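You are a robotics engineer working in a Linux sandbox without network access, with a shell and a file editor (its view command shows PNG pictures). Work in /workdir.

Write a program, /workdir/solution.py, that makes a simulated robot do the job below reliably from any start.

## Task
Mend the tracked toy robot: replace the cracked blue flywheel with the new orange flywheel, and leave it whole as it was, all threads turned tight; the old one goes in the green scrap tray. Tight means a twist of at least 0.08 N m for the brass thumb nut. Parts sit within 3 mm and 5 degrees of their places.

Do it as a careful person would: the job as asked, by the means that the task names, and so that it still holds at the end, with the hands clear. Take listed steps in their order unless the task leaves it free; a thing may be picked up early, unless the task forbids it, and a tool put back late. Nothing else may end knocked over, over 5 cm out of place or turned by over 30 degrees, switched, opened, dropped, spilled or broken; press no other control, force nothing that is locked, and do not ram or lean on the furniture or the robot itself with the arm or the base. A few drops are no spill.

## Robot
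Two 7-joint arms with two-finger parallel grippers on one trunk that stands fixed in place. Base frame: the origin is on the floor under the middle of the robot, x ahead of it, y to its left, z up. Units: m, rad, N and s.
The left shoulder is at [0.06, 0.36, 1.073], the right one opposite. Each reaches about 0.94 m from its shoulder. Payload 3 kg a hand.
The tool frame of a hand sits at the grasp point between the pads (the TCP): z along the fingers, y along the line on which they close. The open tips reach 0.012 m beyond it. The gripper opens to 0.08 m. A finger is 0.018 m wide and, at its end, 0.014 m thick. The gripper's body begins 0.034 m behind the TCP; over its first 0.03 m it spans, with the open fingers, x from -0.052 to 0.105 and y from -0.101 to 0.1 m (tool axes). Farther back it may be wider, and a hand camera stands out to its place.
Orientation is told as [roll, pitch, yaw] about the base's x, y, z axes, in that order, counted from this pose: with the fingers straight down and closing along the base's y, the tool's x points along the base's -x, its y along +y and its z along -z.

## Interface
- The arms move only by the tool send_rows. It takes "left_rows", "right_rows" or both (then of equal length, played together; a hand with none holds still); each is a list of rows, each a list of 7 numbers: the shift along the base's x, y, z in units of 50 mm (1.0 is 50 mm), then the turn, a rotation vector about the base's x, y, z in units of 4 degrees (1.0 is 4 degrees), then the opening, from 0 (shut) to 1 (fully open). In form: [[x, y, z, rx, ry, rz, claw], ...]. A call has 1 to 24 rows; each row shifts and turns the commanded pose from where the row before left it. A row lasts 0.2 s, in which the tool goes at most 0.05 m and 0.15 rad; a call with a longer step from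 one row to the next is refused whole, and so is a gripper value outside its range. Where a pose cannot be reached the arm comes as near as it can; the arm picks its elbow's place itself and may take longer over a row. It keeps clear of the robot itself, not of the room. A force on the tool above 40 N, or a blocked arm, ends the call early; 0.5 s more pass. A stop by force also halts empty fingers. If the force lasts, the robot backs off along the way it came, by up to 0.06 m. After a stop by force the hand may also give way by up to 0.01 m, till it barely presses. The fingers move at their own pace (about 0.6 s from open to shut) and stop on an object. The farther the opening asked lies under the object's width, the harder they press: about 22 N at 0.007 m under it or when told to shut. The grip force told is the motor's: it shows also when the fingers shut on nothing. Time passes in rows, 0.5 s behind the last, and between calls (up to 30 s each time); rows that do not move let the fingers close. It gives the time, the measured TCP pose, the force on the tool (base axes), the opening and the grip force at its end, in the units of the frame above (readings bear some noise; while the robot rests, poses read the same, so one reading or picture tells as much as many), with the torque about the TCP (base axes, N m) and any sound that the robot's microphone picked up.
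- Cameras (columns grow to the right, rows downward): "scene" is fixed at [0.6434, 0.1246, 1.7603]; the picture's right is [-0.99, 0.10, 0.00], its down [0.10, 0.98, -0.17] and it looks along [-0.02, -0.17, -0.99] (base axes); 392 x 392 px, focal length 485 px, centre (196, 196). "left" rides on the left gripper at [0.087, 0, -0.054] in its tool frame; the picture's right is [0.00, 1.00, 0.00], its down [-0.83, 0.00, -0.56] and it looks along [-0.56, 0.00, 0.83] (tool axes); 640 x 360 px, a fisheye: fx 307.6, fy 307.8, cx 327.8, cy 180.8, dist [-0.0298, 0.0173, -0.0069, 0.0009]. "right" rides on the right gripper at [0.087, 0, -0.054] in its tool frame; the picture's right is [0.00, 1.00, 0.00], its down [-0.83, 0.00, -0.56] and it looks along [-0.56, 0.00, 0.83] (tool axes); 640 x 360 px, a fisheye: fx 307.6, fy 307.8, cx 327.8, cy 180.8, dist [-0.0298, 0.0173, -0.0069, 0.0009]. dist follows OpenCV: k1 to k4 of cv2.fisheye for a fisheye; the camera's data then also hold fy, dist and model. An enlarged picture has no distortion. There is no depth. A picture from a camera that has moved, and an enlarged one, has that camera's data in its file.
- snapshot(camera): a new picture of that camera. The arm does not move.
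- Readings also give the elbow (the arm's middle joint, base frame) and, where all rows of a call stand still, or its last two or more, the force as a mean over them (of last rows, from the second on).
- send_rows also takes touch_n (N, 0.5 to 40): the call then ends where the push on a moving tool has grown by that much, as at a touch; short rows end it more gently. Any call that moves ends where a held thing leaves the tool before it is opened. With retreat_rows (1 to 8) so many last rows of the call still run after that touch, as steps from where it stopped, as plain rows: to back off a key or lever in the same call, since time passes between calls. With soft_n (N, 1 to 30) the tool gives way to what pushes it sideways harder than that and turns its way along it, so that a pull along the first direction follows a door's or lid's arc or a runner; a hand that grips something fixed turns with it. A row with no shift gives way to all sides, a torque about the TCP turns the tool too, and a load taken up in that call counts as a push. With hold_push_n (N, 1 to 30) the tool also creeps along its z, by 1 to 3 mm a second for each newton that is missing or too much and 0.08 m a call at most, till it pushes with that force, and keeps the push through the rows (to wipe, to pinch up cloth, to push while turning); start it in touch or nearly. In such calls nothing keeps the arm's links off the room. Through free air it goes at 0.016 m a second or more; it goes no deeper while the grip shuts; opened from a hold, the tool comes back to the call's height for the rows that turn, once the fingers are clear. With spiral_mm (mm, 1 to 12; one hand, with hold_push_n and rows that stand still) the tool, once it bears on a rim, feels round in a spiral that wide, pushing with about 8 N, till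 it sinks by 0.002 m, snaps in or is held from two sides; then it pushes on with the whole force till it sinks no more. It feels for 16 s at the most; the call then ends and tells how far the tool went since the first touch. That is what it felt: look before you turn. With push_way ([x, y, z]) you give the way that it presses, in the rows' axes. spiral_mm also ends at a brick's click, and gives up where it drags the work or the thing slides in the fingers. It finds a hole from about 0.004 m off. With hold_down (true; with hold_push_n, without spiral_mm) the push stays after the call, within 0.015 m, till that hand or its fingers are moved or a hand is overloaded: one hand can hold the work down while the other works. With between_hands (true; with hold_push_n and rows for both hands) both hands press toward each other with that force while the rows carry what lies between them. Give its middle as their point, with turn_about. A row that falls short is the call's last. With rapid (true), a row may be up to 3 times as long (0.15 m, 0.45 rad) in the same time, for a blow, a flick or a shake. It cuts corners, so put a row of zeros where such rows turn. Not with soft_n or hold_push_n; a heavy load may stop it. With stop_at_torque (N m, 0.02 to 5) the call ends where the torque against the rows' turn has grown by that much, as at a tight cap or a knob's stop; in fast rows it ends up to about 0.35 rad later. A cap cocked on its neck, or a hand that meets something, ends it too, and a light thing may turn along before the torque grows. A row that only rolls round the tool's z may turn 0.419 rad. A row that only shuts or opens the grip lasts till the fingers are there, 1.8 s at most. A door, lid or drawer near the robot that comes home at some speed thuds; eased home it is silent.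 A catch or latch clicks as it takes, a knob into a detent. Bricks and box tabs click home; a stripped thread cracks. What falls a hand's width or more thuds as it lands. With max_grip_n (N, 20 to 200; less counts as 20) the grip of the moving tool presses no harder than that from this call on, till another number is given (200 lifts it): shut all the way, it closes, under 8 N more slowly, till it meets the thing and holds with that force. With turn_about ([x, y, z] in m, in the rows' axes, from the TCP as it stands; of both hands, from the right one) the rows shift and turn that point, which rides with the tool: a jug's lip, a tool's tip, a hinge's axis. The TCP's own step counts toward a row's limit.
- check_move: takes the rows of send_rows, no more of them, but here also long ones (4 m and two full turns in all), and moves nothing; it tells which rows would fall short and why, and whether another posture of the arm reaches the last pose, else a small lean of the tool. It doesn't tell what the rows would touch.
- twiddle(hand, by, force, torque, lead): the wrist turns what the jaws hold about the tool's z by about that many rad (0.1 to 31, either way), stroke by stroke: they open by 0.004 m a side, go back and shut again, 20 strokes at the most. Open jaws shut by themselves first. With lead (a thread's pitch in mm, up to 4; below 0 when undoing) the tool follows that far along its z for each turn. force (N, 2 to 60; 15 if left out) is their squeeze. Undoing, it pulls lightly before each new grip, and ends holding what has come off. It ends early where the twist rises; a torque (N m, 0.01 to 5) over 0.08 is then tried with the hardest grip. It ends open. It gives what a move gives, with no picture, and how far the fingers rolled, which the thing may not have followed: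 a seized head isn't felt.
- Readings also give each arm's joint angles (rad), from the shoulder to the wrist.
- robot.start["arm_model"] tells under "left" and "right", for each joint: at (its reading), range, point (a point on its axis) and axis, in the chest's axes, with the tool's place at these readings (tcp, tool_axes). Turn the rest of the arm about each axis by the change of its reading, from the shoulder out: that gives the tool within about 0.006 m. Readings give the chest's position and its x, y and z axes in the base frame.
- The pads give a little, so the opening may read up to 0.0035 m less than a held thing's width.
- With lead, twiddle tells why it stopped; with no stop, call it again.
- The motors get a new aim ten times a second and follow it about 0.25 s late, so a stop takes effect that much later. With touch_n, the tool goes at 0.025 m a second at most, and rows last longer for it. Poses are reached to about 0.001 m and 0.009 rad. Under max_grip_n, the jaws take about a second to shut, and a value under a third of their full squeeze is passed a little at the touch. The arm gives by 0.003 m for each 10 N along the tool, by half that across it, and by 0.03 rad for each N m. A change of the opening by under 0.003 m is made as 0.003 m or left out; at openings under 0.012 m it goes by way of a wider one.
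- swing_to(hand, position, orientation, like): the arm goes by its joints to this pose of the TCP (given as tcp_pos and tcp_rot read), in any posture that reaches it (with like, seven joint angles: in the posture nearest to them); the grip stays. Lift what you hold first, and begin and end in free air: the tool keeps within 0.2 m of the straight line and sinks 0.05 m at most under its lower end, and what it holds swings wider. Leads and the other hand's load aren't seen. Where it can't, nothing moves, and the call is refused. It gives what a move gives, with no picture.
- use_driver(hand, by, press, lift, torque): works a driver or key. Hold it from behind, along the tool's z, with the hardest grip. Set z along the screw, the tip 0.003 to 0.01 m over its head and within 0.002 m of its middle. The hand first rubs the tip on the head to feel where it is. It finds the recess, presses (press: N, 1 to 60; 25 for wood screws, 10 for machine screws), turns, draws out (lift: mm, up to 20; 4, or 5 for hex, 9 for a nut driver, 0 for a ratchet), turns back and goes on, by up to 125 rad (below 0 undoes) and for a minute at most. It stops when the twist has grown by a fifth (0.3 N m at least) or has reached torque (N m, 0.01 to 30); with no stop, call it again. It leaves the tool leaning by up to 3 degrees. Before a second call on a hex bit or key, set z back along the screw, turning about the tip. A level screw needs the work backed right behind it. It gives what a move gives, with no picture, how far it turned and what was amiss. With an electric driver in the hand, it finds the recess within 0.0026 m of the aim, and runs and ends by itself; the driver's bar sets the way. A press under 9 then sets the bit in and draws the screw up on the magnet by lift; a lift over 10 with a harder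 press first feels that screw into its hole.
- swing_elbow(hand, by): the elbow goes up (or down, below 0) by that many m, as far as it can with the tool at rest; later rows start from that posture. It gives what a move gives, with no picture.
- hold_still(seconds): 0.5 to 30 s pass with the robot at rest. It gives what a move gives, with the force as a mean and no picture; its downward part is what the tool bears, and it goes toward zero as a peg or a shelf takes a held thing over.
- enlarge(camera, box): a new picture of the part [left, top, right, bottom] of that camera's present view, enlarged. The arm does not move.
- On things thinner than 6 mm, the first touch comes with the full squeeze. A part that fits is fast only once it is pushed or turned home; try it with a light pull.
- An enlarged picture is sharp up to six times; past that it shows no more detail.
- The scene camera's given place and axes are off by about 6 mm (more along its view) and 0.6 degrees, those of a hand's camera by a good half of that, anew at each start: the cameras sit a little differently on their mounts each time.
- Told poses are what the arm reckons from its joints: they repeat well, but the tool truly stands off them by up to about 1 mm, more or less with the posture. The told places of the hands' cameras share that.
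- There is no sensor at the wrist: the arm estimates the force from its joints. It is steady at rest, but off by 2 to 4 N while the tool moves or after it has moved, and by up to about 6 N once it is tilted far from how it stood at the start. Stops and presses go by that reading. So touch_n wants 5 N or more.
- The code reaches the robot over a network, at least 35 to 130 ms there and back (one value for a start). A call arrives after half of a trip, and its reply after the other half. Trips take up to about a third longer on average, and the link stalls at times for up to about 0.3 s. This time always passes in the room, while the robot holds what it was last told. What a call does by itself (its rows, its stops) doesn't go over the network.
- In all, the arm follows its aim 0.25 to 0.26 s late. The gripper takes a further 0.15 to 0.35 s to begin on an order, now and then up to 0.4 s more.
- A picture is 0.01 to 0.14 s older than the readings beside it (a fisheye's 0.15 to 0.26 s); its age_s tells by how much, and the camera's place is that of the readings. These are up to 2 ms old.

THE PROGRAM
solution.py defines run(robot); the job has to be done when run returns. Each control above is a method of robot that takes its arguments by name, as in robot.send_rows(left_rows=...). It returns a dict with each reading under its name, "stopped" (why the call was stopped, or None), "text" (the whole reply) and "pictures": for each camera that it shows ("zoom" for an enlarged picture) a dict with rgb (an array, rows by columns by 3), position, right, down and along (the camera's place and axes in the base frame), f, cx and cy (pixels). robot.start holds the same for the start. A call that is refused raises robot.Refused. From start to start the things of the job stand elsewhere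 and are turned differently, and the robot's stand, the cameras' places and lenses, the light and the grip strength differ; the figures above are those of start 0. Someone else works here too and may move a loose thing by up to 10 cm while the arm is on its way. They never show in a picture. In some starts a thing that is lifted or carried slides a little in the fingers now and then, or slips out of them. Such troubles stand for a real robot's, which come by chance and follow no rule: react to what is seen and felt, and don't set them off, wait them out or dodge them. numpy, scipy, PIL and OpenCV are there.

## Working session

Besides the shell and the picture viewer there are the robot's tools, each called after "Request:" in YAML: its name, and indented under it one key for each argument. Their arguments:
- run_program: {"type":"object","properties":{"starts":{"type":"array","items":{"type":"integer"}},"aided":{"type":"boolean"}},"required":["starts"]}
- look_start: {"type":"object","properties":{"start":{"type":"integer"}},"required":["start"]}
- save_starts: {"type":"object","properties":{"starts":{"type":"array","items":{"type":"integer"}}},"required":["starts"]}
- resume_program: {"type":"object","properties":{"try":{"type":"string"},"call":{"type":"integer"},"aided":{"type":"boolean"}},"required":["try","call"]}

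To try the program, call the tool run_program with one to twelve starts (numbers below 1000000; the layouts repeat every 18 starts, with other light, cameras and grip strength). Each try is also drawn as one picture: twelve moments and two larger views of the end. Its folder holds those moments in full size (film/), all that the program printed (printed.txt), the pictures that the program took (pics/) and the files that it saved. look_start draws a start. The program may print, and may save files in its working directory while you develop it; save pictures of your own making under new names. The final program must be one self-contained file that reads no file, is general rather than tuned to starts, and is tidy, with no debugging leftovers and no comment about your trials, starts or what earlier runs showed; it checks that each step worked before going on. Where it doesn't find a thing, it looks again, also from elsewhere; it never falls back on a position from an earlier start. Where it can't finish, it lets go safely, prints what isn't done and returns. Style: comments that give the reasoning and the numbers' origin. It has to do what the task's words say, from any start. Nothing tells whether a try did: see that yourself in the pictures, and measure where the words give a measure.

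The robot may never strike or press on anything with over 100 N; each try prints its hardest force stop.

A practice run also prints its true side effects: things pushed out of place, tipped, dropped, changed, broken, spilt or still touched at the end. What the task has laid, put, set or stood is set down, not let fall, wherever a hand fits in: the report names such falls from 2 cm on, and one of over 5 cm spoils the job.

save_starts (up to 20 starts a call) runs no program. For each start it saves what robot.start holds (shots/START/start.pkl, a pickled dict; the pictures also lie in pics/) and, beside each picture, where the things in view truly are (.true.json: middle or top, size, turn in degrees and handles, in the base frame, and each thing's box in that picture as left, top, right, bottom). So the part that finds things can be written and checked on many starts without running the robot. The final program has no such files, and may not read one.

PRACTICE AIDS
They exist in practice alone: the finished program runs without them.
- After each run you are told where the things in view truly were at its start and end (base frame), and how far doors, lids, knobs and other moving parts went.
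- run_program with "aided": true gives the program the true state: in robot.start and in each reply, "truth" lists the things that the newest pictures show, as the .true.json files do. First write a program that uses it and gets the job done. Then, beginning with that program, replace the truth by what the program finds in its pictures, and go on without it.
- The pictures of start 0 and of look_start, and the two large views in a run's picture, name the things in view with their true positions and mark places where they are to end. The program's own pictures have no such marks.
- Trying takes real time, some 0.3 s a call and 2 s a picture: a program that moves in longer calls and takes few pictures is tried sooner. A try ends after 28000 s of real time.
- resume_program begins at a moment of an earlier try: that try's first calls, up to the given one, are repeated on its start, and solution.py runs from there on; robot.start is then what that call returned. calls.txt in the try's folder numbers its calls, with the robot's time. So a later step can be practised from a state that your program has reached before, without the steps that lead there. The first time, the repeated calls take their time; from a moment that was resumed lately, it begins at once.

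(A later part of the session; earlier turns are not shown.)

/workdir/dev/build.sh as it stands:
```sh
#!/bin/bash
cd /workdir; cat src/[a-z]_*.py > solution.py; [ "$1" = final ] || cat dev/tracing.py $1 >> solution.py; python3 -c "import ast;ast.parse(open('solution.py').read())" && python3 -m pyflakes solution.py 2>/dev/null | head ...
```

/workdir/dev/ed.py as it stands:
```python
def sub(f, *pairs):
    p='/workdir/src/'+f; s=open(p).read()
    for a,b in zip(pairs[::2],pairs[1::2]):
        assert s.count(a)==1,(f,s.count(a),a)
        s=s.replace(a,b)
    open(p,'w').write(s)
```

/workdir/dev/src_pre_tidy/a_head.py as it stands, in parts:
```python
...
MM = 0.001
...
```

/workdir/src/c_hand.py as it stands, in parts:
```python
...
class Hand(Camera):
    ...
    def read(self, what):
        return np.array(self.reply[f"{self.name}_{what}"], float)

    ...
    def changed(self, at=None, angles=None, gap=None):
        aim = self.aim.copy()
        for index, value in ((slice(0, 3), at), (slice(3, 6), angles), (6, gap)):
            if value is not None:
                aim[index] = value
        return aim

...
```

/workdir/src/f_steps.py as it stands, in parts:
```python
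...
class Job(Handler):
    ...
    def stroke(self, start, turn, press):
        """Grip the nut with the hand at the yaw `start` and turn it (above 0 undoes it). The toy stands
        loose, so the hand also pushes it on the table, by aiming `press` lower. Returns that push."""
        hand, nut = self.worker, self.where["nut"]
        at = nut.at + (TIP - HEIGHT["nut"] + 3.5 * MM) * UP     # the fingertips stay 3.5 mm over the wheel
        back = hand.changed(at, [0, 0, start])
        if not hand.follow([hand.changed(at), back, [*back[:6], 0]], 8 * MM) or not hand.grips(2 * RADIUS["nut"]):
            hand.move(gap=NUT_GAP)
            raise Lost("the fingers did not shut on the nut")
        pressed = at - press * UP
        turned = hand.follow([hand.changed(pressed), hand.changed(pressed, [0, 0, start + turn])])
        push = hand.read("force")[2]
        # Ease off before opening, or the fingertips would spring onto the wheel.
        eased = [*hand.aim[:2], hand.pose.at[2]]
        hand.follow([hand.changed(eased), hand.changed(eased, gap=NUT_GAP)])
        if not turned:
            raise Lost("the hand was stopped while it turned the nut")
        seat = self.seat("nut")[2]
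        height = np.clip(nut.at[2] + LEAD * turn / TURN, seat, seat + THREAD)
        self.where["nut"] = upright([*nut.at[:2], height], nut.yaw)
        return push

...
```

Request:
run_program:
  starts: [540,541,542,543,544,545,546,547,548]

```text
start 540: the program ran to its end; ended at 533 s after 365 calls; force stops 0; side effects: none; picture: runs/070_start540/film.png
truly, at the start (base frame, m): tracked toy robot middle [0.819, -0.136, 0.833], turned -117.0 degrees; orange flywheel middle [0.726, 0.2, 0.805], turned 54.0 degrees; brass thumb nut middle [0.821, -0.132, 0.863], turned -117.0 degrees; cracked blue flywheel middle [0.821, -0.132, 0.851], turned -117.0 degrees; green scrap tray top [0.693, -0.004, 0.804], turned 94.0 degrees; green scrap tray middle [0.693, -0.004, 0.813], turned 94.0 degrees
truly, at the end (base frame, m): tracked toy robot middle [0.818, -0.131, 0.833], turned -132.0 degrees; orange flywheel middle [0.822, -0.128, 0.851], turned 49.0 degrees; brass thumb nut middle [0.821, -0.127, 0.863], turned 45.0 degrees; cracked blue flywheel middle [0.694, -0.004, 0.809], turned -91.0 degrees; green scrap tray top [0.693, -0.004, 0.804], turned 94.0 degrees
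truly, parts that move: red score dial turns from 0 (shut) to 200 (open) degrees: 0 at the start, 0 to 0 on the way, 0 at the end; blue score dial turns from 0 (shut) to 200 (open) degrees: 0 at the start, 0 to 0 on the way, 0 at the end; white flipper toy robot rear wheels turns from 0 (shut) to 360 (open) degrees: -0 at the start, -0 to -0 on the way, -0 at the end; grey scoop of the white robot turns from 0 (shut) to 70 (open) degrees: -0 at the start, -0 to -0 on the way, -0 at the end; white flipper toy robot front wheels turns from 0 (shut) to 360 (open) degrees: -0 at the start, -0 to -0 on the way, -0 at the end
The toy robot is mended.

start 541: the program ran to its end; ended at 407 s after 264 calls; force stops 0; side effects: none; picture: runs/070_start541/film.png
truly, at the start (base frame, m): tracked toy robot middle [0.612, 0.015, 0.833], turned -93.0 degrees; orange flywheel middle [0.708, 0.218, 0.805], turned -86.0 degrees; brass thumb nut middle [0.612, 0.019, 0.863], turned -93.0 degrees; cracked blue flywheel middle [0.612, 0.019, 0.851], turned -93.0 degrees; green scrap tray top [0.69, -0.13, 0.804], turned -87.0 degrees; green scrap tray middle [0.69, -0.13, 0.813], turned -87.0 degrees; blue armour brick middle [0.891, 0.375, 0.842], turned 10.0 degrees; trophy cup middle [0.885, 0.05, 0.853], turned -100.0 degrees; white flipper toy robot rear wheels middle [0.894, 0.375, 0.811], turned to -0.0 degrees (shut 0.0, open 360.0)
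truly, at the end (base frame, m): tracked toy robot middle [0.614, 0.014, 0.833], turned -92.0 degrees; orange flywheel middle [0.614, 0.018, 0.851], turned -92.0 degrees; brass thumb nut middle [0.614, 0.018, 0.863], turned 82.0 degrees; cracked blue flywheel middle [0.691, -0.129, 0.809], turned -76.0 degrees; green scrap tray top [0.69, -0.13, 0.804], turned -87.0 degrees
truly, parts that move: white flipper toy robot rear wheels turns from 0 (shut) to 360 (open) degrees: -0 at the start, -0 to -0 on the way, -0 at the end; red score dial turns from 0 (shut) to 200 (open) degrees: 0 at the start, 0 to 0 on the way, 0 at the end; blue score dial turns from 0 (shut) to 200 (open) degrees: 0 at the start, 0 to 0 on the way, 0 at the end; white flipper toy robot front wheels turns from 0 (shut) to 360 (open) degrees: -0 at the start, -0 to -0 on the way, -0 at the end; grey scoop of the white robot turns from 0 (shut) to 70 (open) degrees: -0 at the start, -0 to -0 on the way, -0 at the end
The toy robot is mended.

start 542: the program ran to its end; ended at 391 s after 265 calls; force stops 0; side effects: none; picture: runs/070_start542/film.png
truly, at the start (base frame, m): tracked toy robot middle [0.537, 0.091, 0.833], turned -145.0 degrees; orange flywheel middle [0.513, 0.21, 0.805], turned 144.0 degrees; brass thumb nut middle [0.54, 0.093, 0.863], turned -145.0 degrees; cracked blue flywheel middle [0.54, 0.093, 0.851], turned -145.0 degrees; green scrap tray top [0.59, -0.08, 0.804], turned -87.0 degrees; green scrap tray middle [0.59, -0.08, 0.813], turned -87.0 degrees; blue score dial middle [0.803, -0.118, 0.817], turned to 0.0 degrees (shut 0.0, open 200.0); red score dial middle [0.803, -0.027, 0.817], turned to 0.0 degrees (shut 0.0, open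 200.0); blue armour brick middle [0.79, 0.425, 0.842], turned 10.0 degrees; white flipper toy robot rear wheels middle [0.794, 0.425, 0.811], turned to -0.0 degrees (shut 0.0, open 360.0); trophy cup middle [0.785, 0.1, 0.853], turned -100.0 degrees; white flipper toy robot middle [0.831, 0.432, 0.819], turned 10.0 degrees; grey scoop of the white robot middle [0.847, 0.435, 0.824], turned to -0.0 degrees (shut 0.0, open 70.0); white flipper toy robot front wheels middle [0.838, 0.433, 0.811], turned to -0.0 degrees (shut 0.0, open 360.0); index card middle [0.95, -0.07, 0.8], turned -87.0 degrees
truly, at the end (base frame, m): tracked toy robot middle [0.54, 0.091, 0.833], turned -145.0 degrees; orange flywheel middle [0.545, 0.094, 0.851], turned -145.0 degrees; brass thumb nut middle [0.544, 0.093, 0.863], turned 27.0 degrees; cracked blue flywheel middle [0.589, -0.079, 0.809], turned -144.0 degrees; green scrap tray top [0.59, -0.08, 0.804], turned -87.0 degrees
truly, parts that move: blue score dial turns from 0 (shut) to 200 (open) degrees: 0 at the start, 0 to 0 on the way, 0 at the end; red score dial turns from 0 (shut) to 200 (open) degrees: 0 at the start, 0 to 0 on the way, 0 at the end; white flipper toy robot rear wheels turns from 0 (shut) to 360 (open) degrees: -0 at the start, -0 to -0 on the way, -0 at the end; grey scoop of the white robot turns from 0 (shut) to 70 (open) degrees: -0 at the start, -0 to -0 on the way, -0 at the end; white flipper toy robot front wheels turns from 0 (shut) to 360 (open) degrees: -0 at the start, -0 to -0 on the way, -0 at the end
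The toy robot is mended.

start 543: the program ran to its end; ended at 664 s after 411 calls; force stops 0; side effects: none; picture: runs/070_start543/film.png
truly, at the start (base frame, m): tracked toy robot middle [0.718, -0.018, 0.833], turned -178.0 degrees; orange flywheel middle [0.62, 0.113, 0.805], turned 143.0 degrees; brass thumb nut middle [0.722, -0.018, 0.863], turned -178.0 degrees; cracked blue flywheel middle [0.722, -0.018, 0.851], turned -178.0 degrees; green scrap tray top [0.639, -0.153, 0.804], turned 60.0 degrees; green scrap tray middle [0.639, -0.153, 0.813], turned 60.0 degrees; blue armour brick middle [0.84, 0.275, 0.842], turned 10.0 degrees; white flipper toy robot rear wheels middle [0.844, 0.275, 0.811], turned to -0.0 degrees (shut 0.0, open 360.0); white flipper toy robot middle [0.881, 0.282, 0.819], turned 10.0 degrees; grey scoop of the white robot middle [0.897, 0.285, 0.824], turned to -0.0 degrees (shut 0.0, open 70.0); white flipper toy robot front wheels middle [0.888, 0.283, 0.811], turned to -0.0 degrees (shut 0.0, open 360.0); trophy cup middle [0.835, -0.05, 0.853], turned -100.0 degrees; red score dial middle [0.853, -0.177, 0.817], turned to 0.0 degrees (shut 0.0, open 200.0); blue score dial middle [0.853, -0.268, 0.817], turned to 0.0 degrees (shut 0.0, open 200.0)
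truly, at the end (base frame, m): tracked toy robot middle [0.717, -0.019, 0.833], turned 177.0 degrees; orange flywheel middle [0.721, -0.019, 0.851], turned 175.0 degrees; brass thumb nut middle [0.721, -0.02, 0.863], turned -175.0 degrees; cracked blue flywheel middle [0.638, -0.153, 0.809], turned -174.0 degrees; green scrap tray top [0.639, -0.153, 0.804], turned 60.0 degrees
truly, parts that move: white flipper toy robot rear wheels turns from 0 (shut) to 360 (open) degrees: -0 at the start, -0 to -0 on the way, -0 at the end; grey scoop of the white robot turns from 0 (shut) to 70 (open) degrees: -0 at the start, -0 to -0 on the way, -0 at the end; white flipper toy robot front wheels turns from 0 (shut) to 360 (open) degrees: -0 at the start, -0 to -0 on the way, -0 at the end; red score dial turns from 0 (shut) to 200 (open) degrees: 0 at the start, 0 to 0 on the way, 0 at the end; blue score dial turns from 0 (shut) to 200 (open) degrees: 0 at the start, 0 to 0 on the way, 0 at the end
Trying to put the nut back on: the right hand was stopped on its way.
The thumb nut has slipped out of the fingers.
Trying to lay the thumb nut ready again: the right hand was stopped on its way.
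The thumb nut has slipped out of the fingers.
The toy robot is mended.

start 544: the program ran to its end; ended at 430 s after 289 calls; force stops 0; side effects: none; picture: runs/070_start544/film.png
truly, at the start (base frame, m): tracked toy robot middle [0.717, 0.019, 0.833], turned -132.0 degrees; orange flywheel middle [0.799, 0.185, 0.805], turned -160.0 degrees; brass thumb nut middle [0.72, 0.022, 0.863], turned -132.0 degrees; cracked blue flywheel middle [0.72, 0.022, 0.851], turned -132.0 degrees; green scrap tray top [0.74, -0.13, 0.804], turned -87.0 degrees; green scrap tray middle [0.74, -0.13, 0.813], turned -87.0 degrees; blue score dial middle [0.953, -0.169, 0.817], turned to 0.0 degrees (shut 0.0, open 200.0)
truly, at the end (base frame, m): tracked toy robot middle [0.717, 0.021, 0.833], turned -143.0 degrees; orange flywheel middle [0.72, 0.023, 0.851], turned -144.0 degrees; brass thumb nut middle [0.72, 0.024, 0.863], turned 13.0 degrees; cracked blue flywheel middle [0.741, -0.129, 0.809], turned -119.0 degrees; green scrap tray top [0.74, -0.13, 0.804], turned -87.0 degrees
truly, parts that move: blue score dial turns from 0 (shut) to 200 (open) degrees: 0 at the start, 0 to 0 on the way, 0 at the end; red score dial turns from 0 (shut) to 200 (open) degrees: 0 at the start, 0 to 0 on the way, 0 at the end; white flipper toy robot rear wheels turns from 0 (shut) to 360 (open) degrees: -0 at the start, -0 to -0 on the way, -0 at the end; grey scoop of the white robot turns from 0 (shut) to 70 (open) degrees: -0 at the start, -0 to -0 on the way, -0 at the end; white flipper toy robot front wheels turns from 0 (shut) to 360 (open) degrees: -0 at the start, -0 to -0 on the way, -0 at the end
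The toy robot is mended.

start 545: the program ran to its end; ended at 410 s after 273 calls; force stops 0; side effects: none; picture: runs/070_start545/film.png
truly, at the start (base frame, m): tracked toy robot middle [0.646, 0.035, 0.833], turned -145.0 degrees; orange flywheel middle [0.766, 0.016, 0.805], turned -61.0 degrees; brass thumb nut middle [0.65, 0.038, 0.863], turned -145.0 degrees; cracked blue flywheel middle [0.65, 0.038, 0.851], turned -145.0 degrees; green scrap tray top [0.69, -0.13, 0.804], turned -87.0 degrees; green scrap tray middle [0.69, -0.13, 0.813], turned -87.0 degrees; blue score dial middle [0.903, -0.168, 0.817], turned to 0.0 degrees (shut 0.0, open 200.0); red score dial middle [0.903, -0.077, 0.817], turned to 0.0 degrees (shut 0.0, open 200.0)
truly, at the end (base frame, m): tracked toy robot middle [0.649, 0.038, 0.833], turned -147.0 degrees; orange flywheel middle [0.653, 0.041, 0.851], turned -145.0 degrees; brass thumb nut middle [0.653, 0.041, 0.863], turned 31.0 degrees; cracked blue flywheel middle [0.69, -0.128, 0.809], turned -137.0 degrees; green scrap tray top [0.69, -0.13, 0.804], turned -87.0 degrees
truly, parts that move: blue score dial turns from 0 (shut) to 200 (open) degrees: 0 at the start, 0 to 0 on the way, 0 at the end; red score dial turns from 0 (shut) to 200 (open) degrees: 0 at the start, 0 to 0 on the way, 0 at the end; white flipper toy robot rear wheels turns from 0 (shut) to 360 (open) degrees: -0 at the start, -0 to -0 on the way, -0 at the end; white flipper toy robot front wheels turns from 0 (shut) to 360 (open) degrees: -0 at the start, -0 to -0 on the way, -0 at the end; grey scoop of the white robot turns from 0 (shut) to 70 (open) degrees: -0 at the start, -0 to -0 on the way, -0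 at the end
The toy robot is mended.

start 546: the program ran to its end; ended at 408 s after 293 calls; force stops 1, the hardest at 46 N; side effects: none; picture: runs/070_start546/film.png
truly, at the start (base frame, m): tracked toy robot middle [0.595, 0.141, 0.833], turned -159.0 degrees; orange flywheel middle [0.599, 0.27, 0.805], turned -131.0 degrees; brass thumb nut middle [0.6, 0.143, 0.863], turned -159.0 degrees; cracked blue flywheel middle [0.6, 0.143, 0.851], turned -159.0 degrees; green scrap tray top [0.59, -0.08, 0.804], turned -87.0 degrees; green scrap tray middle [0.59, -0.08, 0.813], turned -87.0 degrees; blue armour brick middle [0.791, 0.425, 0.842], turned 10.0 degrees; blue score dial middle [0.803, -0.119, 0.817], turned to 0.0 degrees (shut 0.0, open 200.0); white flipper toy robot rear wheels middle [0.794, 0.425, 0.811], turned to -0.0 degrees (shut 0.0, open 360.0); red score dial middle [0.803, -0.027, 0.817], turned to 0.0 degrees (shut 0.0, open 200.0); white flipper toy robot middle [0.831, 0.432, 0.819], turned 10.0 degrees; trophy cup middle [0.785, 0.1, 0.853], turned -100.0 degrees; grey scoop of the white robot middle [0.848, 0.435, 0.824], turned to -0.0 degrees (shut 0.0, open 70.0)
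truly, at the end (base frame, m): tracked toy robot middle [0.597, 0.15, 0.833], turned -158.0 degrees; orange flywheel middle [0.602, 0.151, 0.851], turned -158.0 degrees; brass thumb nut middle [0.601, 0.151, 0.863], turned 19.0 degrees; cracked blue flywheel middle [0.589, -0.08, 0.809], turned -71.0 degrees; green scrap tray top [0.59, -0.08, 0.804], turned -87.0 degrees
truly, parts that move: blue score dial turns from 0 (shut) to 200 (open) degrees: 0 at the start, 0 to 0 on the way, 0 at the end; white flipper toy robot rear wheels turns from 0 (shut) to 360 (open) degrees: -0 at the start, -0 to -0 on the way, -0 at the end; red score dial turns from 0 (shut) to 200 (open) degrees: 0 at the start, 0 to 0 on the way, 0 at the end; grey scoop of the white robot turns from 0 (shut) to 70 (open) degrees: -0 at the start, -0 to -0 on the way, -0 at the end; white flipper toy robot front wheels turns from 0 (shut) to 360 (open) degrees: -0 at the start, -0 to -0 on the way, -0 at the end
Trying to take off the nut: the hand was stopped while it turned the nut.
The toy robot is mended.

start 547: the program ran to its end; ended at 550 s after 349 calls; force stops 0; side effects: none; picture: runs/070_start547/film.png
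truly, at the start (base frame, m): tracked toy robot middle [0.755, 0.016, 0.833], turned -126.0 degrees; orange flywheel middle [0.624, 0.008, 0.805], turned -139.0 degrees; brass thumb nut middle [0.757, 0.02, 0.863], turned -126.0 degrees; cracked blue flywheel middle [0.757, 0.02, 0.851], turned -126.0 degrees; green scrap tray top [0.69, -0.13, 0.804], turned -87.0 degrees; green scrap tray middle [0.69, -0.13, 0.813], turned -87.0 degrees
truly, at the end (base frame, m): tracked toy robot middle [0.747, 0.022, 0.833], turned -141.0 degrees; orange flywheel middle [0.751, 0.025, 0.851], turned 38.0 degrees; brass thumb nut middle [0.751, 0.025, 0.863], turned 113.0 degrees; cracked blue flywheel middle [0.694, -0.13, 0.809], turned 165.0 degrees; green scrap tray top [0.69, -0.13, 0.804], turned -87.0 degrees
truly, parts that move: red score dial turns from 0 (shut) to 200 (open) degrees: 0 at the start, 0 to 0 on the way, 0 at the end; blue score dial turns from 0 (shut) to 200 (open) degrees: 0 at the start, 0 to 0 on the way, 0 at the end; white flipper toy robot rear wheels turns from 0 (shut) to 360 (open) degrees: -0 at the start, -0 to -0 on the way, -0 at the end; grey scoop of the white robot turns from 0 (shut) to 70 (open) degrees: -0 at the start, -0 to -0 on the way, -0 at the end; white flipper toy robot front wheels turns from 0 (shut) to 360 (open) degrees: -0 at the start, -0 to -0 on the way, -0 at the end
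Trying to lay the old wheel in the tray: the tray stands otherwise than was planned for.
Trying to put on the new wheel: the orange flywheel is not where it was.
The toy robot is mended.

start 548: the program ran to its end; ended at 461 s after 309 calls; force stops 0; side effects: none; picture: runs/070_start548/film.png
truly, at the start (base frame, m): tracked toy robot middle [0.707, 0.046, 0.833], turned -132.0 degrees; orange flywheel middle [0.769, 0.168, 0.805], turned 160.0 degrees; brass thumb nut middle [0.71, 0.049, 0.863], turned -132.0 degrees; cracked blue flywheel middle [0.71, 0.049, 0.851], turned -132.0 degrees; green scrap tray top [0.74, -0.13, 0.804], turned -87.0 degrees; green scrap tray middle [0.74, -0.13, 0.813], turned -87.0 degrees; blue armour brick middle [0.941, 0.375, 0.842], turned 10.0 degrees; white flipper toy robot rear wheels middle [0.944, 0.375, 0.811], turned to -0.0 degrees (shut 0.0, open 360.0)
truly, at the end (base frame, m): tracked toy robot middle [0.707, 0.049, 0.833], turned -135.0 degrees; orange flywheel middle [0.709, 0.052, 0.851], turned -135.0 degrees; brass thumb nut middle [0.71, 0.052, 0.863], turned 38.0 degrees; cracked blue flywheel middle [0.739, -0.13, 0.809], turned -132.0 degrees; green scrap tray top [0.74, -0.13, 0.804], turned -87.0 degrees
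truly, parts that move: white flipper toy robot rear wheels turns from 0 (shut) to 360 (open) degrees: -0 at the start, -0 to -0 on the way, -0 at the end; red score dial turns from 0 (shut) to 200 (open) degrees: 0 at the start, 0 to 0 on the way, 0 at the end; blue score dial turns from 0 (shut) to 200 (open) degrees: 0 at the start, 0 to 0 on the way, 0 at the end; grey scoop of the white robot turns from 0 (shut) to 70 (open) degrees: -0 at the start, -0 to -0 on the way, -0 at the end; white flipper toy robot front wheels turns from 0 (shut) to 360 (open) degrees: -0 at the start, -0 to -0 on the way, -0 at the end
The toy robot is mended.
```

```bash
cd /workdir; grep -v "find \|camera" runs/070_start546/trace.txt | sed -n '/remove_nut/,$p' | head -75 | cut -c1-250
```

```text
  56.1 remove_nut
  58.0   over_nut -> [-3.6330 1.1170]
  58.0   fit pic22 nut <[0.5996, 0.1427, 0.8708] yaw -2.0 tilt 0.1 s 0.89> off [0.1, 0.1, 0.2]
  58.0   fit pic22 wheel <[0.5996, 0.1426, 0.8564] yaw 21.7 tilt 0.1 s 0.84> off [0.0, -0.1, -0.2]
  58.0   nut_rise -> 0.0000
  58.0   fit_flat pic23 toy <[0.5997, 0.1429, 0.8674] yaw -159.7 tilt 0.0 s 0.89> off [0.1, 0.2, -0.3]
  58.0   loosen [-3.6330 1.1170]
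  63.7     stroke -72 22 press 8.0 F 9
  63.7     fit pic24 nut <[0.5996, 0.1433, 0.8709] yaw 2.9 tilt 0.1 s 0.86> off [0.0, 0.6, 0.0]
  63.7     fit pic24 wheel <[0.5995, 0.1433, 0.8564] yaw 25.7 tilt 0.2 s 0.88> off [-0.1, 0.1, -0.0]
  63.7     nut_rise -> 0.0001
  63.7     fit_flat pic25 toy <[0.5998, 0.1437, 0.8674] yaw -156.9 tilt 0.0 s 0.92> off [0.2, 0.3, -0.3]
  63.7     FIRM moved False dragged 2.8
  68.5     stroke -80 22 press 9.2 F 12
  68.5     fit pic26 nut <[0.5996, 0.1443, 0.871] yaw 8.1 tilt 0.1 s 0.88> off [-0.1, 0.9, 0.0]
  68.5     fit pic26 wheel <[0.5998, 0.144, 0.8565] yaw 45.4 tilt 0.2 s 0.93> off [0.3, -0.2, 0.1]
  68.5     nut_rise -> 0.0001
  68.5     fit_flat pic27 toy <[0.5997, 0.1444, 0.8673] yaw -152.2 tilt 0.0 s 0.93> off [0.2, 0.2, -0.3]
  68.5     FIRM moved False dragged 4.7
  73.5     stroke -87 22 press 10.6 F 14
  73.5     fit pic28 nut <[0.5988, 0.1448, 0.871] yaw 2.3 tilt 0.1 s 0.85> off [-0.7, 0.5, -0.1]
  73.5     fit pic28 wheel <[0.5994, 0.1447, 0.8565] yaw 49.0 tilt 0.5 s 0.90> off [0.3, 0.2, 0.0]
  73.5     nut_rise -> 0.0001
  73.5     fit_flat pic29 toy <[0.5991, 0.145, 0.8673] yaw -152.5 tilt 0.0 s 0.95> off [0.3, 0.2, -0.4]
  73.5     FIRM moved True dragged -0.3
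  77.2     STOP left stopped in row 2 (left hand): the force on the tool passed its limit at 46  goal [ 0.5988  0.1448  0.8611  0.      0.     -1.258   0.    ] at [0.5994 0.1445 0.8705] F [ 0.7  0.8 -0.9] gap 0.0227
  78.5 PRINT Trying to take off the nut: the hand was stopped while it turned the nut.
  78.5 back_off
  79.9 find_all
  85.2   UNWIND left [-0.817 -0.787  0.543] [-0.185 -0.663  0.012] None
  85.2     fit_flat pic31 toy <[0.5994, 0.1446, 0.8677] yaw -152.0 tilt 0.0 s 0.84> off [0.6, -0.2, 0.0]
  85.2     -> <[0.5994, 0.1446, 0.8677] yaw -152.0 tilt 0.0 s 0.84>
  85.2     fit_flat pic tray <[0.5888, -0.0813, 0.8009] yaw 2.7 tilt 0.0 s 1.00> off [0.0, 0.1, 0.1]
  85.2     -> <[0.5888, -0.0813, 0.8009] yaw 2.7 tilt 0.0 s 1.00>
  85.2     fit pic33 nut <[0.5994, 0.1451, 0.8716] yaw 4.1 tilt 0.9 s 0.82> off [0.6, 0.3, 0.5]
  85.2     -> <[0.5994, 0.1451, 0.8716] yaw 4.1 tilt 0.9 s 0.82>
  85.2     fit pic34 wheel <[0.5996, 0.1445, 0.8557] yaw 50.8 tilt 0.8 s 0.87> off [0.2, -0.2, -0.8]
  85.2     -> <[0.5996, 0.1445, 0.8557] yaw 50.8 tilt 0.8 s 0.87>
  85.2     fit pic35 wheel <[0.5995, 0.2691, 0.808] yaw 48.6 tilt 2.6 s 0.87> off [-0.2, -0.3, -3.9]
  85.2     -> <[0.5995, 0.2691, 0.808] yaw 48.6 tilt 2.6 s 0.87>
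  85.2   -> pic30
  85.2 STATE 67
  85.2 remove_nut
  89.4   over_nut -> [-3.6299 1.1701]
  89.4   fit pic36 nut <[0.5993, 0.1448, 0.8708] yaw 4.1 tilt 0.0 s 0.89> off [-0.2, -0.3, -0.8]
  89.4   fit pic36 wheel <[0.5996, 0.1446, 0.8562] yaw 51.8 tilt 0.5 s 0.81> off [0.1, 0.1, -0.5]
  89.4   nut_rise -> 0.0002
  89.4   fit_flat pic37 toy <[0.5994, 0.1449, 0.8674] yaw -152.4 tilt 0.0 s 0.87> off [0.1, 0.6, -0.3]
  89.4   loosen [-3.6299 1.1701]
  94.7     stroke -70 22 press 11.4 F 14
  94.7     fit pic38 nut <[0.5986, 0.145, 0.871] yaw 4.0 tilt 0.0 s 0.88> off [-0.7, 0.2, 0.2]
  94.7     fit pic38 wheel <[0.5992, 0.1448, 0.8565] yaw 64.7 tilt 0.3 s 0.91> off [0.2, 0.0, 0.3]
  94.7     nut_rise -> 0.0002
  94.7     fit_flat pic39 toy <[0.599, 0.1444, 0.8672] yaw -153.1 tilt 0.0 s 0.89> off [0.5, -0.0, -0.5]
  94.7     FIRM moved False dragged -0.8
  99.6     stroke -78 22 press 11.5 F 5
  99.6     fit pic40 nut <[0.5982, 0.145, 0.8711] yaw -3.6 tilt 0.0 s 0.85> off [-0.3, 0.0, -0.0]
  99.6     fit pic40 wheel <[0.599, 0.1449, 0.8565] yaw 66.6 tilt 0.2 s 0.84> off [0.2, 0.2, -0.0]
  99.6     nut_rise -> 0.0002
  99.6     fit_flat pic41 toy <[0.5986, 0.1444, 0.8672] yaw -153.0 tilt 0.0 s 0.91> off [0.4, -0.2, -0.4]
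  99.6     FIRM moved True dragged 0.2
 104.6     stroke -85 22 press 11.5 F 14
 104.6     fit pic42 nut <[0.5981, 0.1456, 0.8708] yaw -11.0 tilt 0.1 s 0.86> off [-0.1, 0.6, -0.4]
 104.6     fit pic42 wheel <[0.5989, 0.1454, 0.856] yaw 78.3 tilt 0.6 s 0.80> off [0.0, -0.1, -0.5]
 104.6     nut_rise -> 0.0004
 104.6     fit_flat pic43 toy <[0.5983, 0.1456, 0.8671] yaw -152.3 tilt 0.0 s 0.94> off [0.2, 0.6, -0.6]
 104.6     FIRM moved True dragged 0.7
 109.6     stroke -93 22 press 11.5 F 14
 109.6     fit pic44 nut <[0.5984, 0.1456, 0.8712] yaw -18.7 tilt 0.1 s 0.88> off [0.2, 0.1, 0.3]
 109.6     fit pic44 wheel <[0.5986, 0.1456, 0.8563] yaw 91.1 tilt 0.2 s 0.71> off [-0.5, 0.1, 0.3]
 109.6     nut_rise -> 0.0004
 109.6     fit_flat pic45 toy <[0.5986, 0.1457, 0.8672] yaw -152.1 tilt 0.0 s 0.93> off [0.3, 0.5, -0.5]
 109.6     FIRM moved True dragged 0.2
 109.6   spin [-3.6299 1.1701] 2.2500
 134.5   fit pic46 nut <[0.598, 0.1457, 0.8735] yaw -18.0 tilt 0.2 s 0.87> off [-0.4, 0.1, 0.1]
```

```bash
cd /workdir; cat > /tmp/e.py <<'EOF'
exec(open('dev/ed.py').read())
sub('f_steps.py', '''hand.changed(pressed, [0, 0, start + turn])])''', '''hand.changed(pressed, [0, 0, start + turn])], 3 * MM)''')
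EOF
python3 /tmp/e.py; awk 'length>120' src/*.py; dev/build.sh
```

```text
2071 solution.py
```

Request:
run_program:
  starts: [549,550,551,552,553,554,555,556,557,546]

```text
start 549: the program ran to its end; ended at 510 s after 334 calls; force stops 0; side effects: none; picture: runs/071_start549/film.png
truly, at the start (base frame, m): tracked toy robot middle [0.743, 0.108, 0.833], turned -125.0 degrees; orange flywheel middle [0.692, 0.271, 0.805], turned -138.0 degrees; brass thumb nut middle [0.746, 0.112, 0.863], turned -125.0 degrees; cracked blue flywheel middle [0.746, 0.112, 0.851], turned -125.0 degrees; green scrap tray top [0.69, -0.08, 0.804], turned -87.0 degrees; green scrap tray middle [0.69, -0.08, 0.813], turned -87.0 degrees; blue armour brick middle [0.891, 0.425, 0.842], turned 10.0 degrees; blue score dial middle [0.903, -0.119, 0.817], turned to 0.0 degrees (shut 0.0, open 200.0); red score dial middle [0.903, -0.027, 0.817], turned to 0.0 degrees (shut 0.0, open 200.0); white flipper toy robot rear wheels middle [0.894, 0.425, 0.811], turned to -0.0 degrees (shut 0.0, open 360.0); trophy cup middle [0.885, 0.1, 0.853], turned -100.0 degrees
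truly, at the end (base frame, m): tracked toy robot middle [0.733, 0.112, 0.833], turned -128.0 degrees; orange flywheel middle [0.736, 0.116, 0.851], turned -127.0 degrees; brass thumb nut middle [0.736, 0.116, 0.863], turned 91.0 degrees; cracked blue flywheel middle [0.69, -0.08, 0.809], turned -125.0 degrees; green scrap tray top [0.69, -0.08, 0.804], turned -87.0 degrees
truly, parts that move: blue score dial turns from 0 (shut) to 200 (open) degrees: 0 at the start, 0 to 0 on the way, 0 at the end; red score dial turns from 0 (shut) to 200 (open) degrees: 0 at the start, 0 to 0 on the way, 0 at the end; white flipper toy robot rear wheels turns from 0 (shut) to 360 (open) degrees: -0 at the start, -0 to -0 on the way, -0 at the end; grey scoop of the white robot turns from 0 (shut) to 70 (open) degrees: -0 at the start, -0 to -0 on the way, -0 at the end; white flipper toy robot front wheels turns from 0 (shut) to 360 (open) degrees: -0 at the start, -0 to -0 on the way, -0 at the end
The toy robot is mended.

start 550: the program ran to its end; ended at 412 s after 270 calls; force stops 0; side effects: none; picture: runs/071_start550/film.png
truly, at the start (base frame, m): tracked toy robot middle [0.704, -0.034, 0.833], turned -147.0 degrees; orange flywheel middle [0.603, 0.091, 0.805], turned -87.0 degrees; brass thumb nut middle [0.708, -0.031, 0.863], turned -147.0 degrees; cracked blue flywheel middle [0.708, -0.031, 0.851], turned -147.0 degrees; green scrap tray top [0.69, -0.23, 0.804], turned -87.0 degrees; green scrap tray middle [0.69, -0.23, 0.813], turned -87.0 degrees; blue armour brick middle [0.891, 0.275, 0.842], turned 10.0 degrees; white flipper toy robot rear wheels middle [0.894, 0.275, 0.811], turned to -0.0 degrees (shut 0.0,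 open 360.0); trophy cup middle [0.885, -0.05, 0.853], turned -100.0 degrees; white flipper toy robot middle [0.931, 0.282, 0.819], turned 10.0 degrees; white flipper toy robot front wheels middle [0.938, 0.283, 0.811], turned to -0.0 degrees (shut 0.0, open 360.0); grey scoop of the white robot middle [0.948, 0.285, 0.824], turned to -0.0 degrees (shut 0.0, open 70.0)
truly, at the end (base frame, m): tracked toy robot middle [0.708, -0.032, 0.833], turned -148.0 degrees; orange flywheel middle [0.711, -0.029, 0.851], turned -147.0 degrees; brass thumb nut middle [0.711, -0.029, 0.863], turned 67.0 degrees; cracked blue flywheel middle [0.689, -0.23, 0.809], turned -144.0 degrees; green scrap tray top [0.69, -0.23, 0.804], turned -87.0 degrees
truly, parts that move: white flipper toy robot rear wheels turns from 0 (shut) to 360 (open) degrees: -0 at the start, -0 to -0 on the way, -0 at the end; white flipper toy robot front wheels turns from 0 (shut) to 360 (open) degrees: -0 at the start, -0 to -0 on the way, -0 at the end; grey scoop of the white robot turns from 0 (shut) to 70 (open) degrees: -0 at the start, -0 to -0 on the way, -0 at the end; red score dial turns from 0 (shut) to 200 (open) degrees: 0 at the start, 0 to 0 on the way, 0 at the end; blue score dial turns from 0 (shut) to 200 (open) degrees: 0 at the start, 0 to 0 on the way, 0 at the end
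The toy robot is mended.

start 551: the program ran to its end; ended at 440 s after 288 calls; force stops 0; side effects: none; picture: runs/071_start551/film.png
truly, at the start (base frame, m): tracked toy robot middle [0.602, 0.088, 0.833], turned -126.0 degrees; orange flywheel middle [0.719, 0.006, 0.805], turned -176.0 degrees; brass thumb nut middle [0.605, 0.092, 0.863], turned -126.0 degrees; cracked blue flywheel middle [0.605, 0.092, 0.851], turned -126.0 degrees; green scrap tray top [0.64, -0.13, 0.804], turned -87.0 degrees; green scrap tray middle [0.64, -0.13, 0.813], turned -87.0 degrees; blue score dial middle [0.853, -0.169, 0.817], turned to 0.0 degrees (shut 0.0, open 200.0); red score dial middle [0.853, -0.077, 0.817], turned to 0.0 degrees (shut 0.0, open 200.0); trophy cup middle [0.835, 0.05, 0.853], turned -100.0 degrees
truly, at the end (base frame, m): tracked toy robot middle [0.606, 0.09, 0.833], turned -128.0 degrees; orange flywheel middle [0.609, 0.094, 0.851], turned -128.0 degrees; brass thumb nut middle [0.608, 0.093, 0.863], turned 76.0 degrees; cracked blue flywheel middle [0.64, -0.129, 0.809], turned -125.0 degrees; green scrap tray top [0.64, -0.13, 0.804], turned -87.0 degrees
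truly, parts that move: blue score dial turns from 0 (shut) to 200 (open) degrees: 0 at the start, 0 to 0 on the way, 0 at the end; red score dial turns from 0 (shut) to 200 (open) degrees: 0 at the start, 0 to 0 on the way, 0 at the end; white flipper toy robot rear wheels turns from 0 (shut) to 360 (open) degrees: -0 at the start, -0 to -0 on the way, -0 at the end; grey scoop of the white robot turns from 0 (shut) to 70 (open) degrees: -0 at the start, -0 to -0 on the way, -0 at the end; white flipper toy robot front wheels turns from 0 (shut) to 360 (open) degrees: -0 at the start, -0 to -0 on the way, -0 at the end
The toy robot is mended.

start 552: the program ran to its end; ended at 464 s after 311 calls; force stops 0; side effects: none; picture: runs/071_start552/film.png
truly, at the start (base frame, m): tracked toy robot middle [0.68, -0.011, 0.833], turned -155.0 degrees; orange flywheel middle [0.732, 0.138, 0.805], turned -6.0 degrees; brass thumb nut middle [0.685, -0.009, 0.863], turned -155.0 degrees; cracked blue flywheel middle [0.685, -0.009, 0.851], turned -155.0 degrees; green scrap tray top [0.64, -0.18, 0.804], turned -87.0 degrees; green scrap tray middle [0.64, -0.18, 0.813], turned -87.0 degrees; blue score dial middle [0.853, -0.218, 0.817], turned to 0.0 degrees (shut 0.0, open 200.0); blue armour brick middle [0.84, 0.325, 0.842], turned 10.0 degrees; red score dial middle [0.853, -0.127, 0.817], turned to 0.0 degrees (shut 0.0, open 200.0); trophy cup middle [0.835, 0.0, 0.853], turned -100.0 degrees
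truly, at the end (base frame, m): tracked toy robot middle [0.678, -0.011, 0.833], turned -163.0 degrees; orange flywheel middle [0.682, -0.01, 0.851], turned 19.0 degrees; brass thumb nut middle [0.682, -0.01, 0.863], turned 58.0 degrees; cracked blue flywheel middle [0.639, -0.178, 0.809], turned -152.0 degrees; green scrap tray top [0.64, -0.18, 0.804], turned -87.0 degrees
truly, parts that move: blue score dial turns from 0 (shut) to 200 (open) degrees: 0 at the start, 0 to 0 on the way, 0 at the end; red score dial turns from 0 (shut) to 200 (open) degrees: 0 at the start, 0 to 0 on the way, 0 at the end; white flipper toy robot rear wheels turns from 0 (shut) to 360 (open) degrees: -0 at the start, -0 to -0 on the way, -0 at the end; grey scoop of the white robot turns from 0 (shut) to 70 (open) degrees: -0 at the start, -0 to -0 on the way, -0 at the end; white flipper toy robot front wheels turns from 0 (shut) to 360 (open) degrees: -0 at the start, -0 to -0 on the way, -0 at the end; dial turns from 0 (shut) to 355 (open) degrees: 0 at the start, 0 to 0 on the way, 0 at the end; bell plunger slides from 0 (shut) to 6 (open) mm: -0 at the start, -0 to -0 on the way, -0 at the end
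The toy robot is mended.

start 553: the program ran to its end; ended at 462 s after 296 calls; force stops 0; side effects: none; picture: runs/071_start553/film.png
truly, at the start (base frame, m): tracked toy robot middle [0.653, -0.03, 0.833], turned -180.0 degrees; orange flywheel middle [0.772, 0.182, 0.805], turned -95.0 degrees; brass thumb nut middle [0.658, -0.03, 0.863], turned -180.0 degrees; cracked blue flywheel middle [0.657, -0.03, 0.851], turned -180.0 degrees; green scrap tray top [0.69, -0.23, 0.804], turned -87.0 degrees; green scrap tray middle [0.69, -0.23, 0.813], turned -87.0 degrees; blue score dial middle [0.903, -0.269, 0.817], turned to 0.0 degrees (shut 0.0, open 200.0); red score dial middle [0.903, -0.177, 0.817], turned to 0.0 degrees (shut 0.0, open 200.0)
truly, at the end (base frame, m): tracked toy robot middle [0.653, -0.028, 0.833], turned 172.0 degrees; orange flywheel middle [0.657, -0.029, 0.851], turned 172.0 degrees; brass thumb nut middle [0.657, -0.029, 0.863], turned 35.0 degrees; cracked blue flywheel middle [0.691, -0.231, 0.809], turned -163.0 degrees; green scrap tray top [0.69, -0.23, 0.804], turned -87.0 degrees
truly, parts that move: blue score dial turns from 0 (shut) to 200 (open) degrees: 0 at the start, 0 to 0 on the way, 0 at the end; red score dial turns from 0 (shut) to 200 (open) degrees: 0 at the start, 0 to 0 on the way, 0 at the end; white flipper toy robot rear wheels turns from 0 (shut) to 360 (open) degrees: -0 at the start, -0 to -0 on the way, -0 at the end; grey scoop of the white robot turns from 0 (shut) to 70 (open) degrees: -0 at the start, -0 to -0 on the way, -0 at the end; white flipper toy robot front wheels turns from 0 (shut) to 360 (open) degrees: -0 at the start, -0 to -0 on the way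, -0 at the end; dial turns from 0 (shut) to 355 (open) degrees: 0 at the start, 0 to 0 on the way, 0 at the end; bell plunger slides from 0 (shut) to 6 (open) mm: -0 at the start, -0 to -0 on the way, -0 at the end
The toy robot is mended.

start 554: the program ran to its end; ended at 423 s after 287 calls; force stops 0; side effects: none; picture: runs/071_start554/film.png
truly, at the start (base frame, m): tracked toy robot middle [0.751, 0.059, 0.833], turned -173.0 degrees; orange flywheel middle [0.771, 0.199, 0.805], turned 112.0 degrees; brass thumb nut middle [0.756, 0.059, 0.863], turned -173.0 degrees; cracked blue flywheel middle [0.756, 0.059, 0.851], turned -173.0 degrees; green scrap tray top [0.74, -0.08, 0.804], turned -87.0 degrees; green scrap tray middle [0.74, -0.08, 0.813], turned -87.0 degrees
truly, at the end (base frame, m): tracked toy robot middle [0.756, 0.061, 0.833], turned -174.0 degrees; orange flywheel middle [0.761, 0.062, 0.851], turned -175.0 degrees; brass thumb nut middle [0.76, 0.062, 0.863], turned -53.0 degrees; cracked blue flywheel middle [0.743, -0.081, 0.809], turned 175.0 degrees; green scrap tray top [0.74, -0.08, 0.804], turned -87.0 degrees
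truly, parts that move: red score dial turns from 0 (shut) to 200 (open) degrees: 0 at the start, 0 to 0 on the way, 0 at the end; blue score dial turns from 0 (shut) to 200 (open) degrees: 0 at the start, 0 to 0 on the way, 0 at the end; white flipper toy robot rear wheels turns from 0 (shut) to 360 (open) degrees: -0 at the start, -0 to -0 on the way, -0 at the end; grey scoop of the white robot turns from 0 (shut) to 70 (open) degrees: -0 at the start, -0 to -0 on the way, -0 at the end; white flipper toy robot front wheels turns from 0 (shut) to 360 (open) degrees: -0 at the start, -0 to -0 on the way, -0 at the end
Trying to lay the old wheel in the tray: the tray stands otherwise than was planned for.
The toy robot is mended.

start 555: the program ran to its end; ended at 440 s after 271 calls; force stops 0; side effects: none; picture: runs/071_start555/film.png
truly, at the start (base frame, m): tracked toy robot middle [0.745, 0.02, 0.833], turned -80.0 degrees; orange flywheel middle [0.722, 0.163, 0.805], turned 115.0 degrees; brass thumb nut middle [0.744, 0.024, 0.863], turned -80.0 degrees; cracked blue flywheel middle [0.744, 0.024, 0.851], turned -80.0 degrees; green scrap tray top [0.79, -0.13, 0.804], turned -87.0 degrees; green scrap tray middle [0.79, -0.13, 0.813], turned -87.0 degrees
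truly, at the end (base frame, m): tracked toy robot middle [0.743, 0.019, 0.833], turned -85.0 degrees; orange flywheel middle [0.743, 0.024, 0.851], turned 95.0 degrees; brass thumb nut middle [0.743, 0.024, 0.863], turned -30.0 degrees; cracked blue flywheel middle [0.79, -0.129, 0.809], turned -99.0 degrees; green scrap tray top [0.79, -0.13, 0.804], turned -87.0 degrees
truly, parts that move: red score dial turns from 0 (shut) to 200 (open) degrees: 0 at the start, 0 to 0 on the way, 0 at the end; blue score dial turns from 0 (shut) to 200 (open) degrees: 0 at the start, 0 to 0 on the way, 0 at the end; white flipper toy robot rear wheels turns from 0 (shut) to 360 (open) degrees: -0 at the start, -0 to -0 on the way, -0 at the end; white flipper toy robot front wheels turns from 0 (shut) to 360 (open) degrees: -0 at the start, -0 to -0 on the way, -0 at the end; grey scoop of the white robot turns from 0 (shut) to 70 (open) degrees: -0 at the start, -0 to -0 on the way, -0 at the end
The toy robot is mended.

start 556: the program ran to its end; ended at 419 s after 275 calls; force stops 0; side effects: none; picture: runs/071_start556/film.png
truly, at the start (base frame, m): tracked toy robot middle [0.554, 0.069, 0.833], turned -120.0 degrees; orange flywheel middle [0.687, 0.139, 0.805], turned -83.0 degrees; brass thumb nut middle [0.557, 0.073, 0.863], turned -120.0 degrees; cracked blue flywheel middle [0.557, 0.073, 0.851], turned -120.0 degrees; green scrap tray top [0.59, -0.08, 0.804], turned -87.0 degrees; green scrap tray middle [0.59, -0.08, 0.813], turned -87.0 degrees; blue score dial middle [0.803, -0.119, 0.817], turned to 0.0 degrees (shut 0.0, open 200.0); red score dial middle [0.803, -0.027, 0.817], turned to 0.0 degrees (shut 0.0, open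 200.0); trophy cup middle [0.785, 0.1, 0.853], turned -100.0 degrees
truly, at the end (base frame, m): tracked toy robot middle [0.559, 0.078, 0.833], turned -134.0 degrees; orange flywheel middle [0.563, 0.082, 0.851], turned -134.0 degrees; brass thumb nut middle [0.562, 0.082, 0.863], turned 65.0 degrees; cracked blue flywheel middle [0.59, -0.08, 0.809], turned -124.0 degrees; green scrap tray top [0.59, -0.08, 0.804], turned -87.0 degrees
truly, parts that move: blue score dial turns from 0 (shut) to 200 (open) degrees: 0 at the start, 0 to 0 on the way, 0 at the end; red score dial turns from 0 (shut) to 200 (open) degrees: 0 at the start, 0 to 0 on the way, 0 at the end; white flipper toy robot rear wheels turns from 0 (shut) to 360 (open) degrees: -0 at the start, -0 to -0 on the way, -0 at the end; white flipper toy robot front wheels turns from 0 (shut) to 360 (open) degrees: -0 at the start, -0 to -0 on the way, -0 at the end; grey scoop of the white robot turns from 0 (shut) to 70 (open) degrees: -0 at the start, -0 to -0 on the way, -0 at the end
The toy robot is mended.

start 557: the program ran to its end; ended at 488 s after 319 calls; force stops 0; side effects: none; picture: runs/071_start557/film.png
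truly, at the start (base frame, m): tracked toy robot middle [0.724, 0.013, 0.833], turned -88.0 degrees; orange flywheel middle [0.873, 0.07, 0.805], turned -4.0 degrees; brass thumb nut middle [0.724, 0.017, 0.863], turned -88.0 degrees; cracked blue flywheel middle [0.724, 0.017, 0.851], turned -88.0 degrees; green scrap tray top [0.79, -0.13, 0.804], turned -87.0 degrees; green scrap tray middle [0.79, -0.13, 0.813], turned -87.0 degrees; blue score dial middle [1.003, -0.169, 0.817], turned to 0.0 degrees (shut 0.0, open 200.0)
truly, at the end (base frame, m): tracked toy robot middle [0.728, 0.014, 0.833], turned -92.0 degrees; orange flywheel middle [0.728, 0.019, 0.851], turned -92.0 degrees; brass thumb nut middle [0.728, 0.019, 0.863], turned -74.0 degrees; cracked blue flywheel middle [0.791, -0.13, 0.809], turned -99.0 degrees; green scrap tray top [0.79, -0.13, 0.804], turned -87.0 degrees
truly, parts that move: blue score dial turns from 0 (shut) to 200 (open) degrees: 0 at the start, 0 to 0 on the way, 0 at the end; red score dial turns from 0 (shut) to 200 (open) degrees: 0 at the start, 0 to 0 on the way, 0 at the end; white flipper toy robot rear wheels turns from 0 (shut) to 360 (open) degrees: -0 at the start, -0 to -0 on the way, -0 at the end; white flipper toy robot front wheels turns from 0 (shut) to 360 (open) degrees: -0 at the start, -0 to -0 on the way, -0 at the end; grey scoop of the white robot turns from 0 (shut) to 70 (open) degrees: -0 at the start, -0 to -0 on the way, -0 at the end
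The toy robot is mended.

start 546: the program ran to its end; ended at 448 s after 310 calls; force stops 1, the hardest at 40 N; side effects: none; picture: runs/071_start546/film.png
truly, at the start (base frame, m): tracked toy robot middle [0.595, 0.141, 0.833], turned -159.0 degrees; orange flywheel middle [0.599, 0.27, 0.805], turned -131.0 degrees; brass thumb nut middle [0.6, 0.143, 0.863], turned -159.0 degrees; cracked blue flywheel middle [0.6, 0.143, 0.851], turned -159.0 degrees; green scrap tray top [0.59, -0.08, 0.804], turned -87.0 degrees; green scrap tray middle [0.59, -0.08, 0.813], turned -87.0 degrees; blue armour brick middle [0.791, 0.425, 0.842], turned 10.0 degrees; blue score dial middle [0.803, -0.119, 0.817], turned to 0.0 degrees (shut 0.0, open 200.0); white flipper toy robot rear wheels middle [0.794, 0.425, 0.811], turned to -0.0 degrees (shut 0.0, open 360.0); red score dial middle [0.803, -0.027, 0.817], turned to 0.0 degrees (shut 0.0, open 200.0); white flipper toy robot middle [0.831, 0.432, 0.819], turned 10.0 degrees; trophy cup middle [0.785, 0.1, 0.853], turned -100.0 degrees; grey scoop of the white robot middle [0.848, 0.435, 0.824], turned to -0.0 degrees (shut 0.0, open 70.0)
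truly, at the end (base frame, m): tracked toy robot middle [0.601, 0.161, 0.833], turned -160.0 degrees; orange flywheel middle [0.605, 0.162, 0.851], turned -159.0 degrees; brass thumb nut middle [0.605, 0.163, 0.863], turned 33.0 degrees; cracked blue flywheel middle [0.589, -0.081, 0.809], turned -117.0 degrees; green scrap tray top [0.59, -0.08, 0.804], turned -87.0 degrees
truly, parts that move: blue score dial turns from 0 (shut) to 200 (open) degrees: 0 at the start, 0 to 0 on the way, 0 at the end; white flipper toy robot rear wheels turns from 0 (shut) to 360 (open) degrees: -0 at the start, -0 to -0 on the way, -0 at the end; red score dial turns from 0 (shut) to 200 (open) degrees: 0 at the start, 0 to 0 on the way, 0 at the end; grey scoop of the white robot turns from 0 (shut) to 70 (open) degrees: -0 at the start, -0 to -0 on the way, -0 at the end; white flipper toy robot front wheels turns from 0 (shut) to 360 (open) degrees: -0 at the start, -0 to -0 on the way, -0 at the end
Trying to take off the nut: the hand was stopped while it turned the nut.
Trying to take off the nut: the left hand was stopped on its way.
The thumb nut has slipped out of the fingers.
The toy robot is mended.
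```

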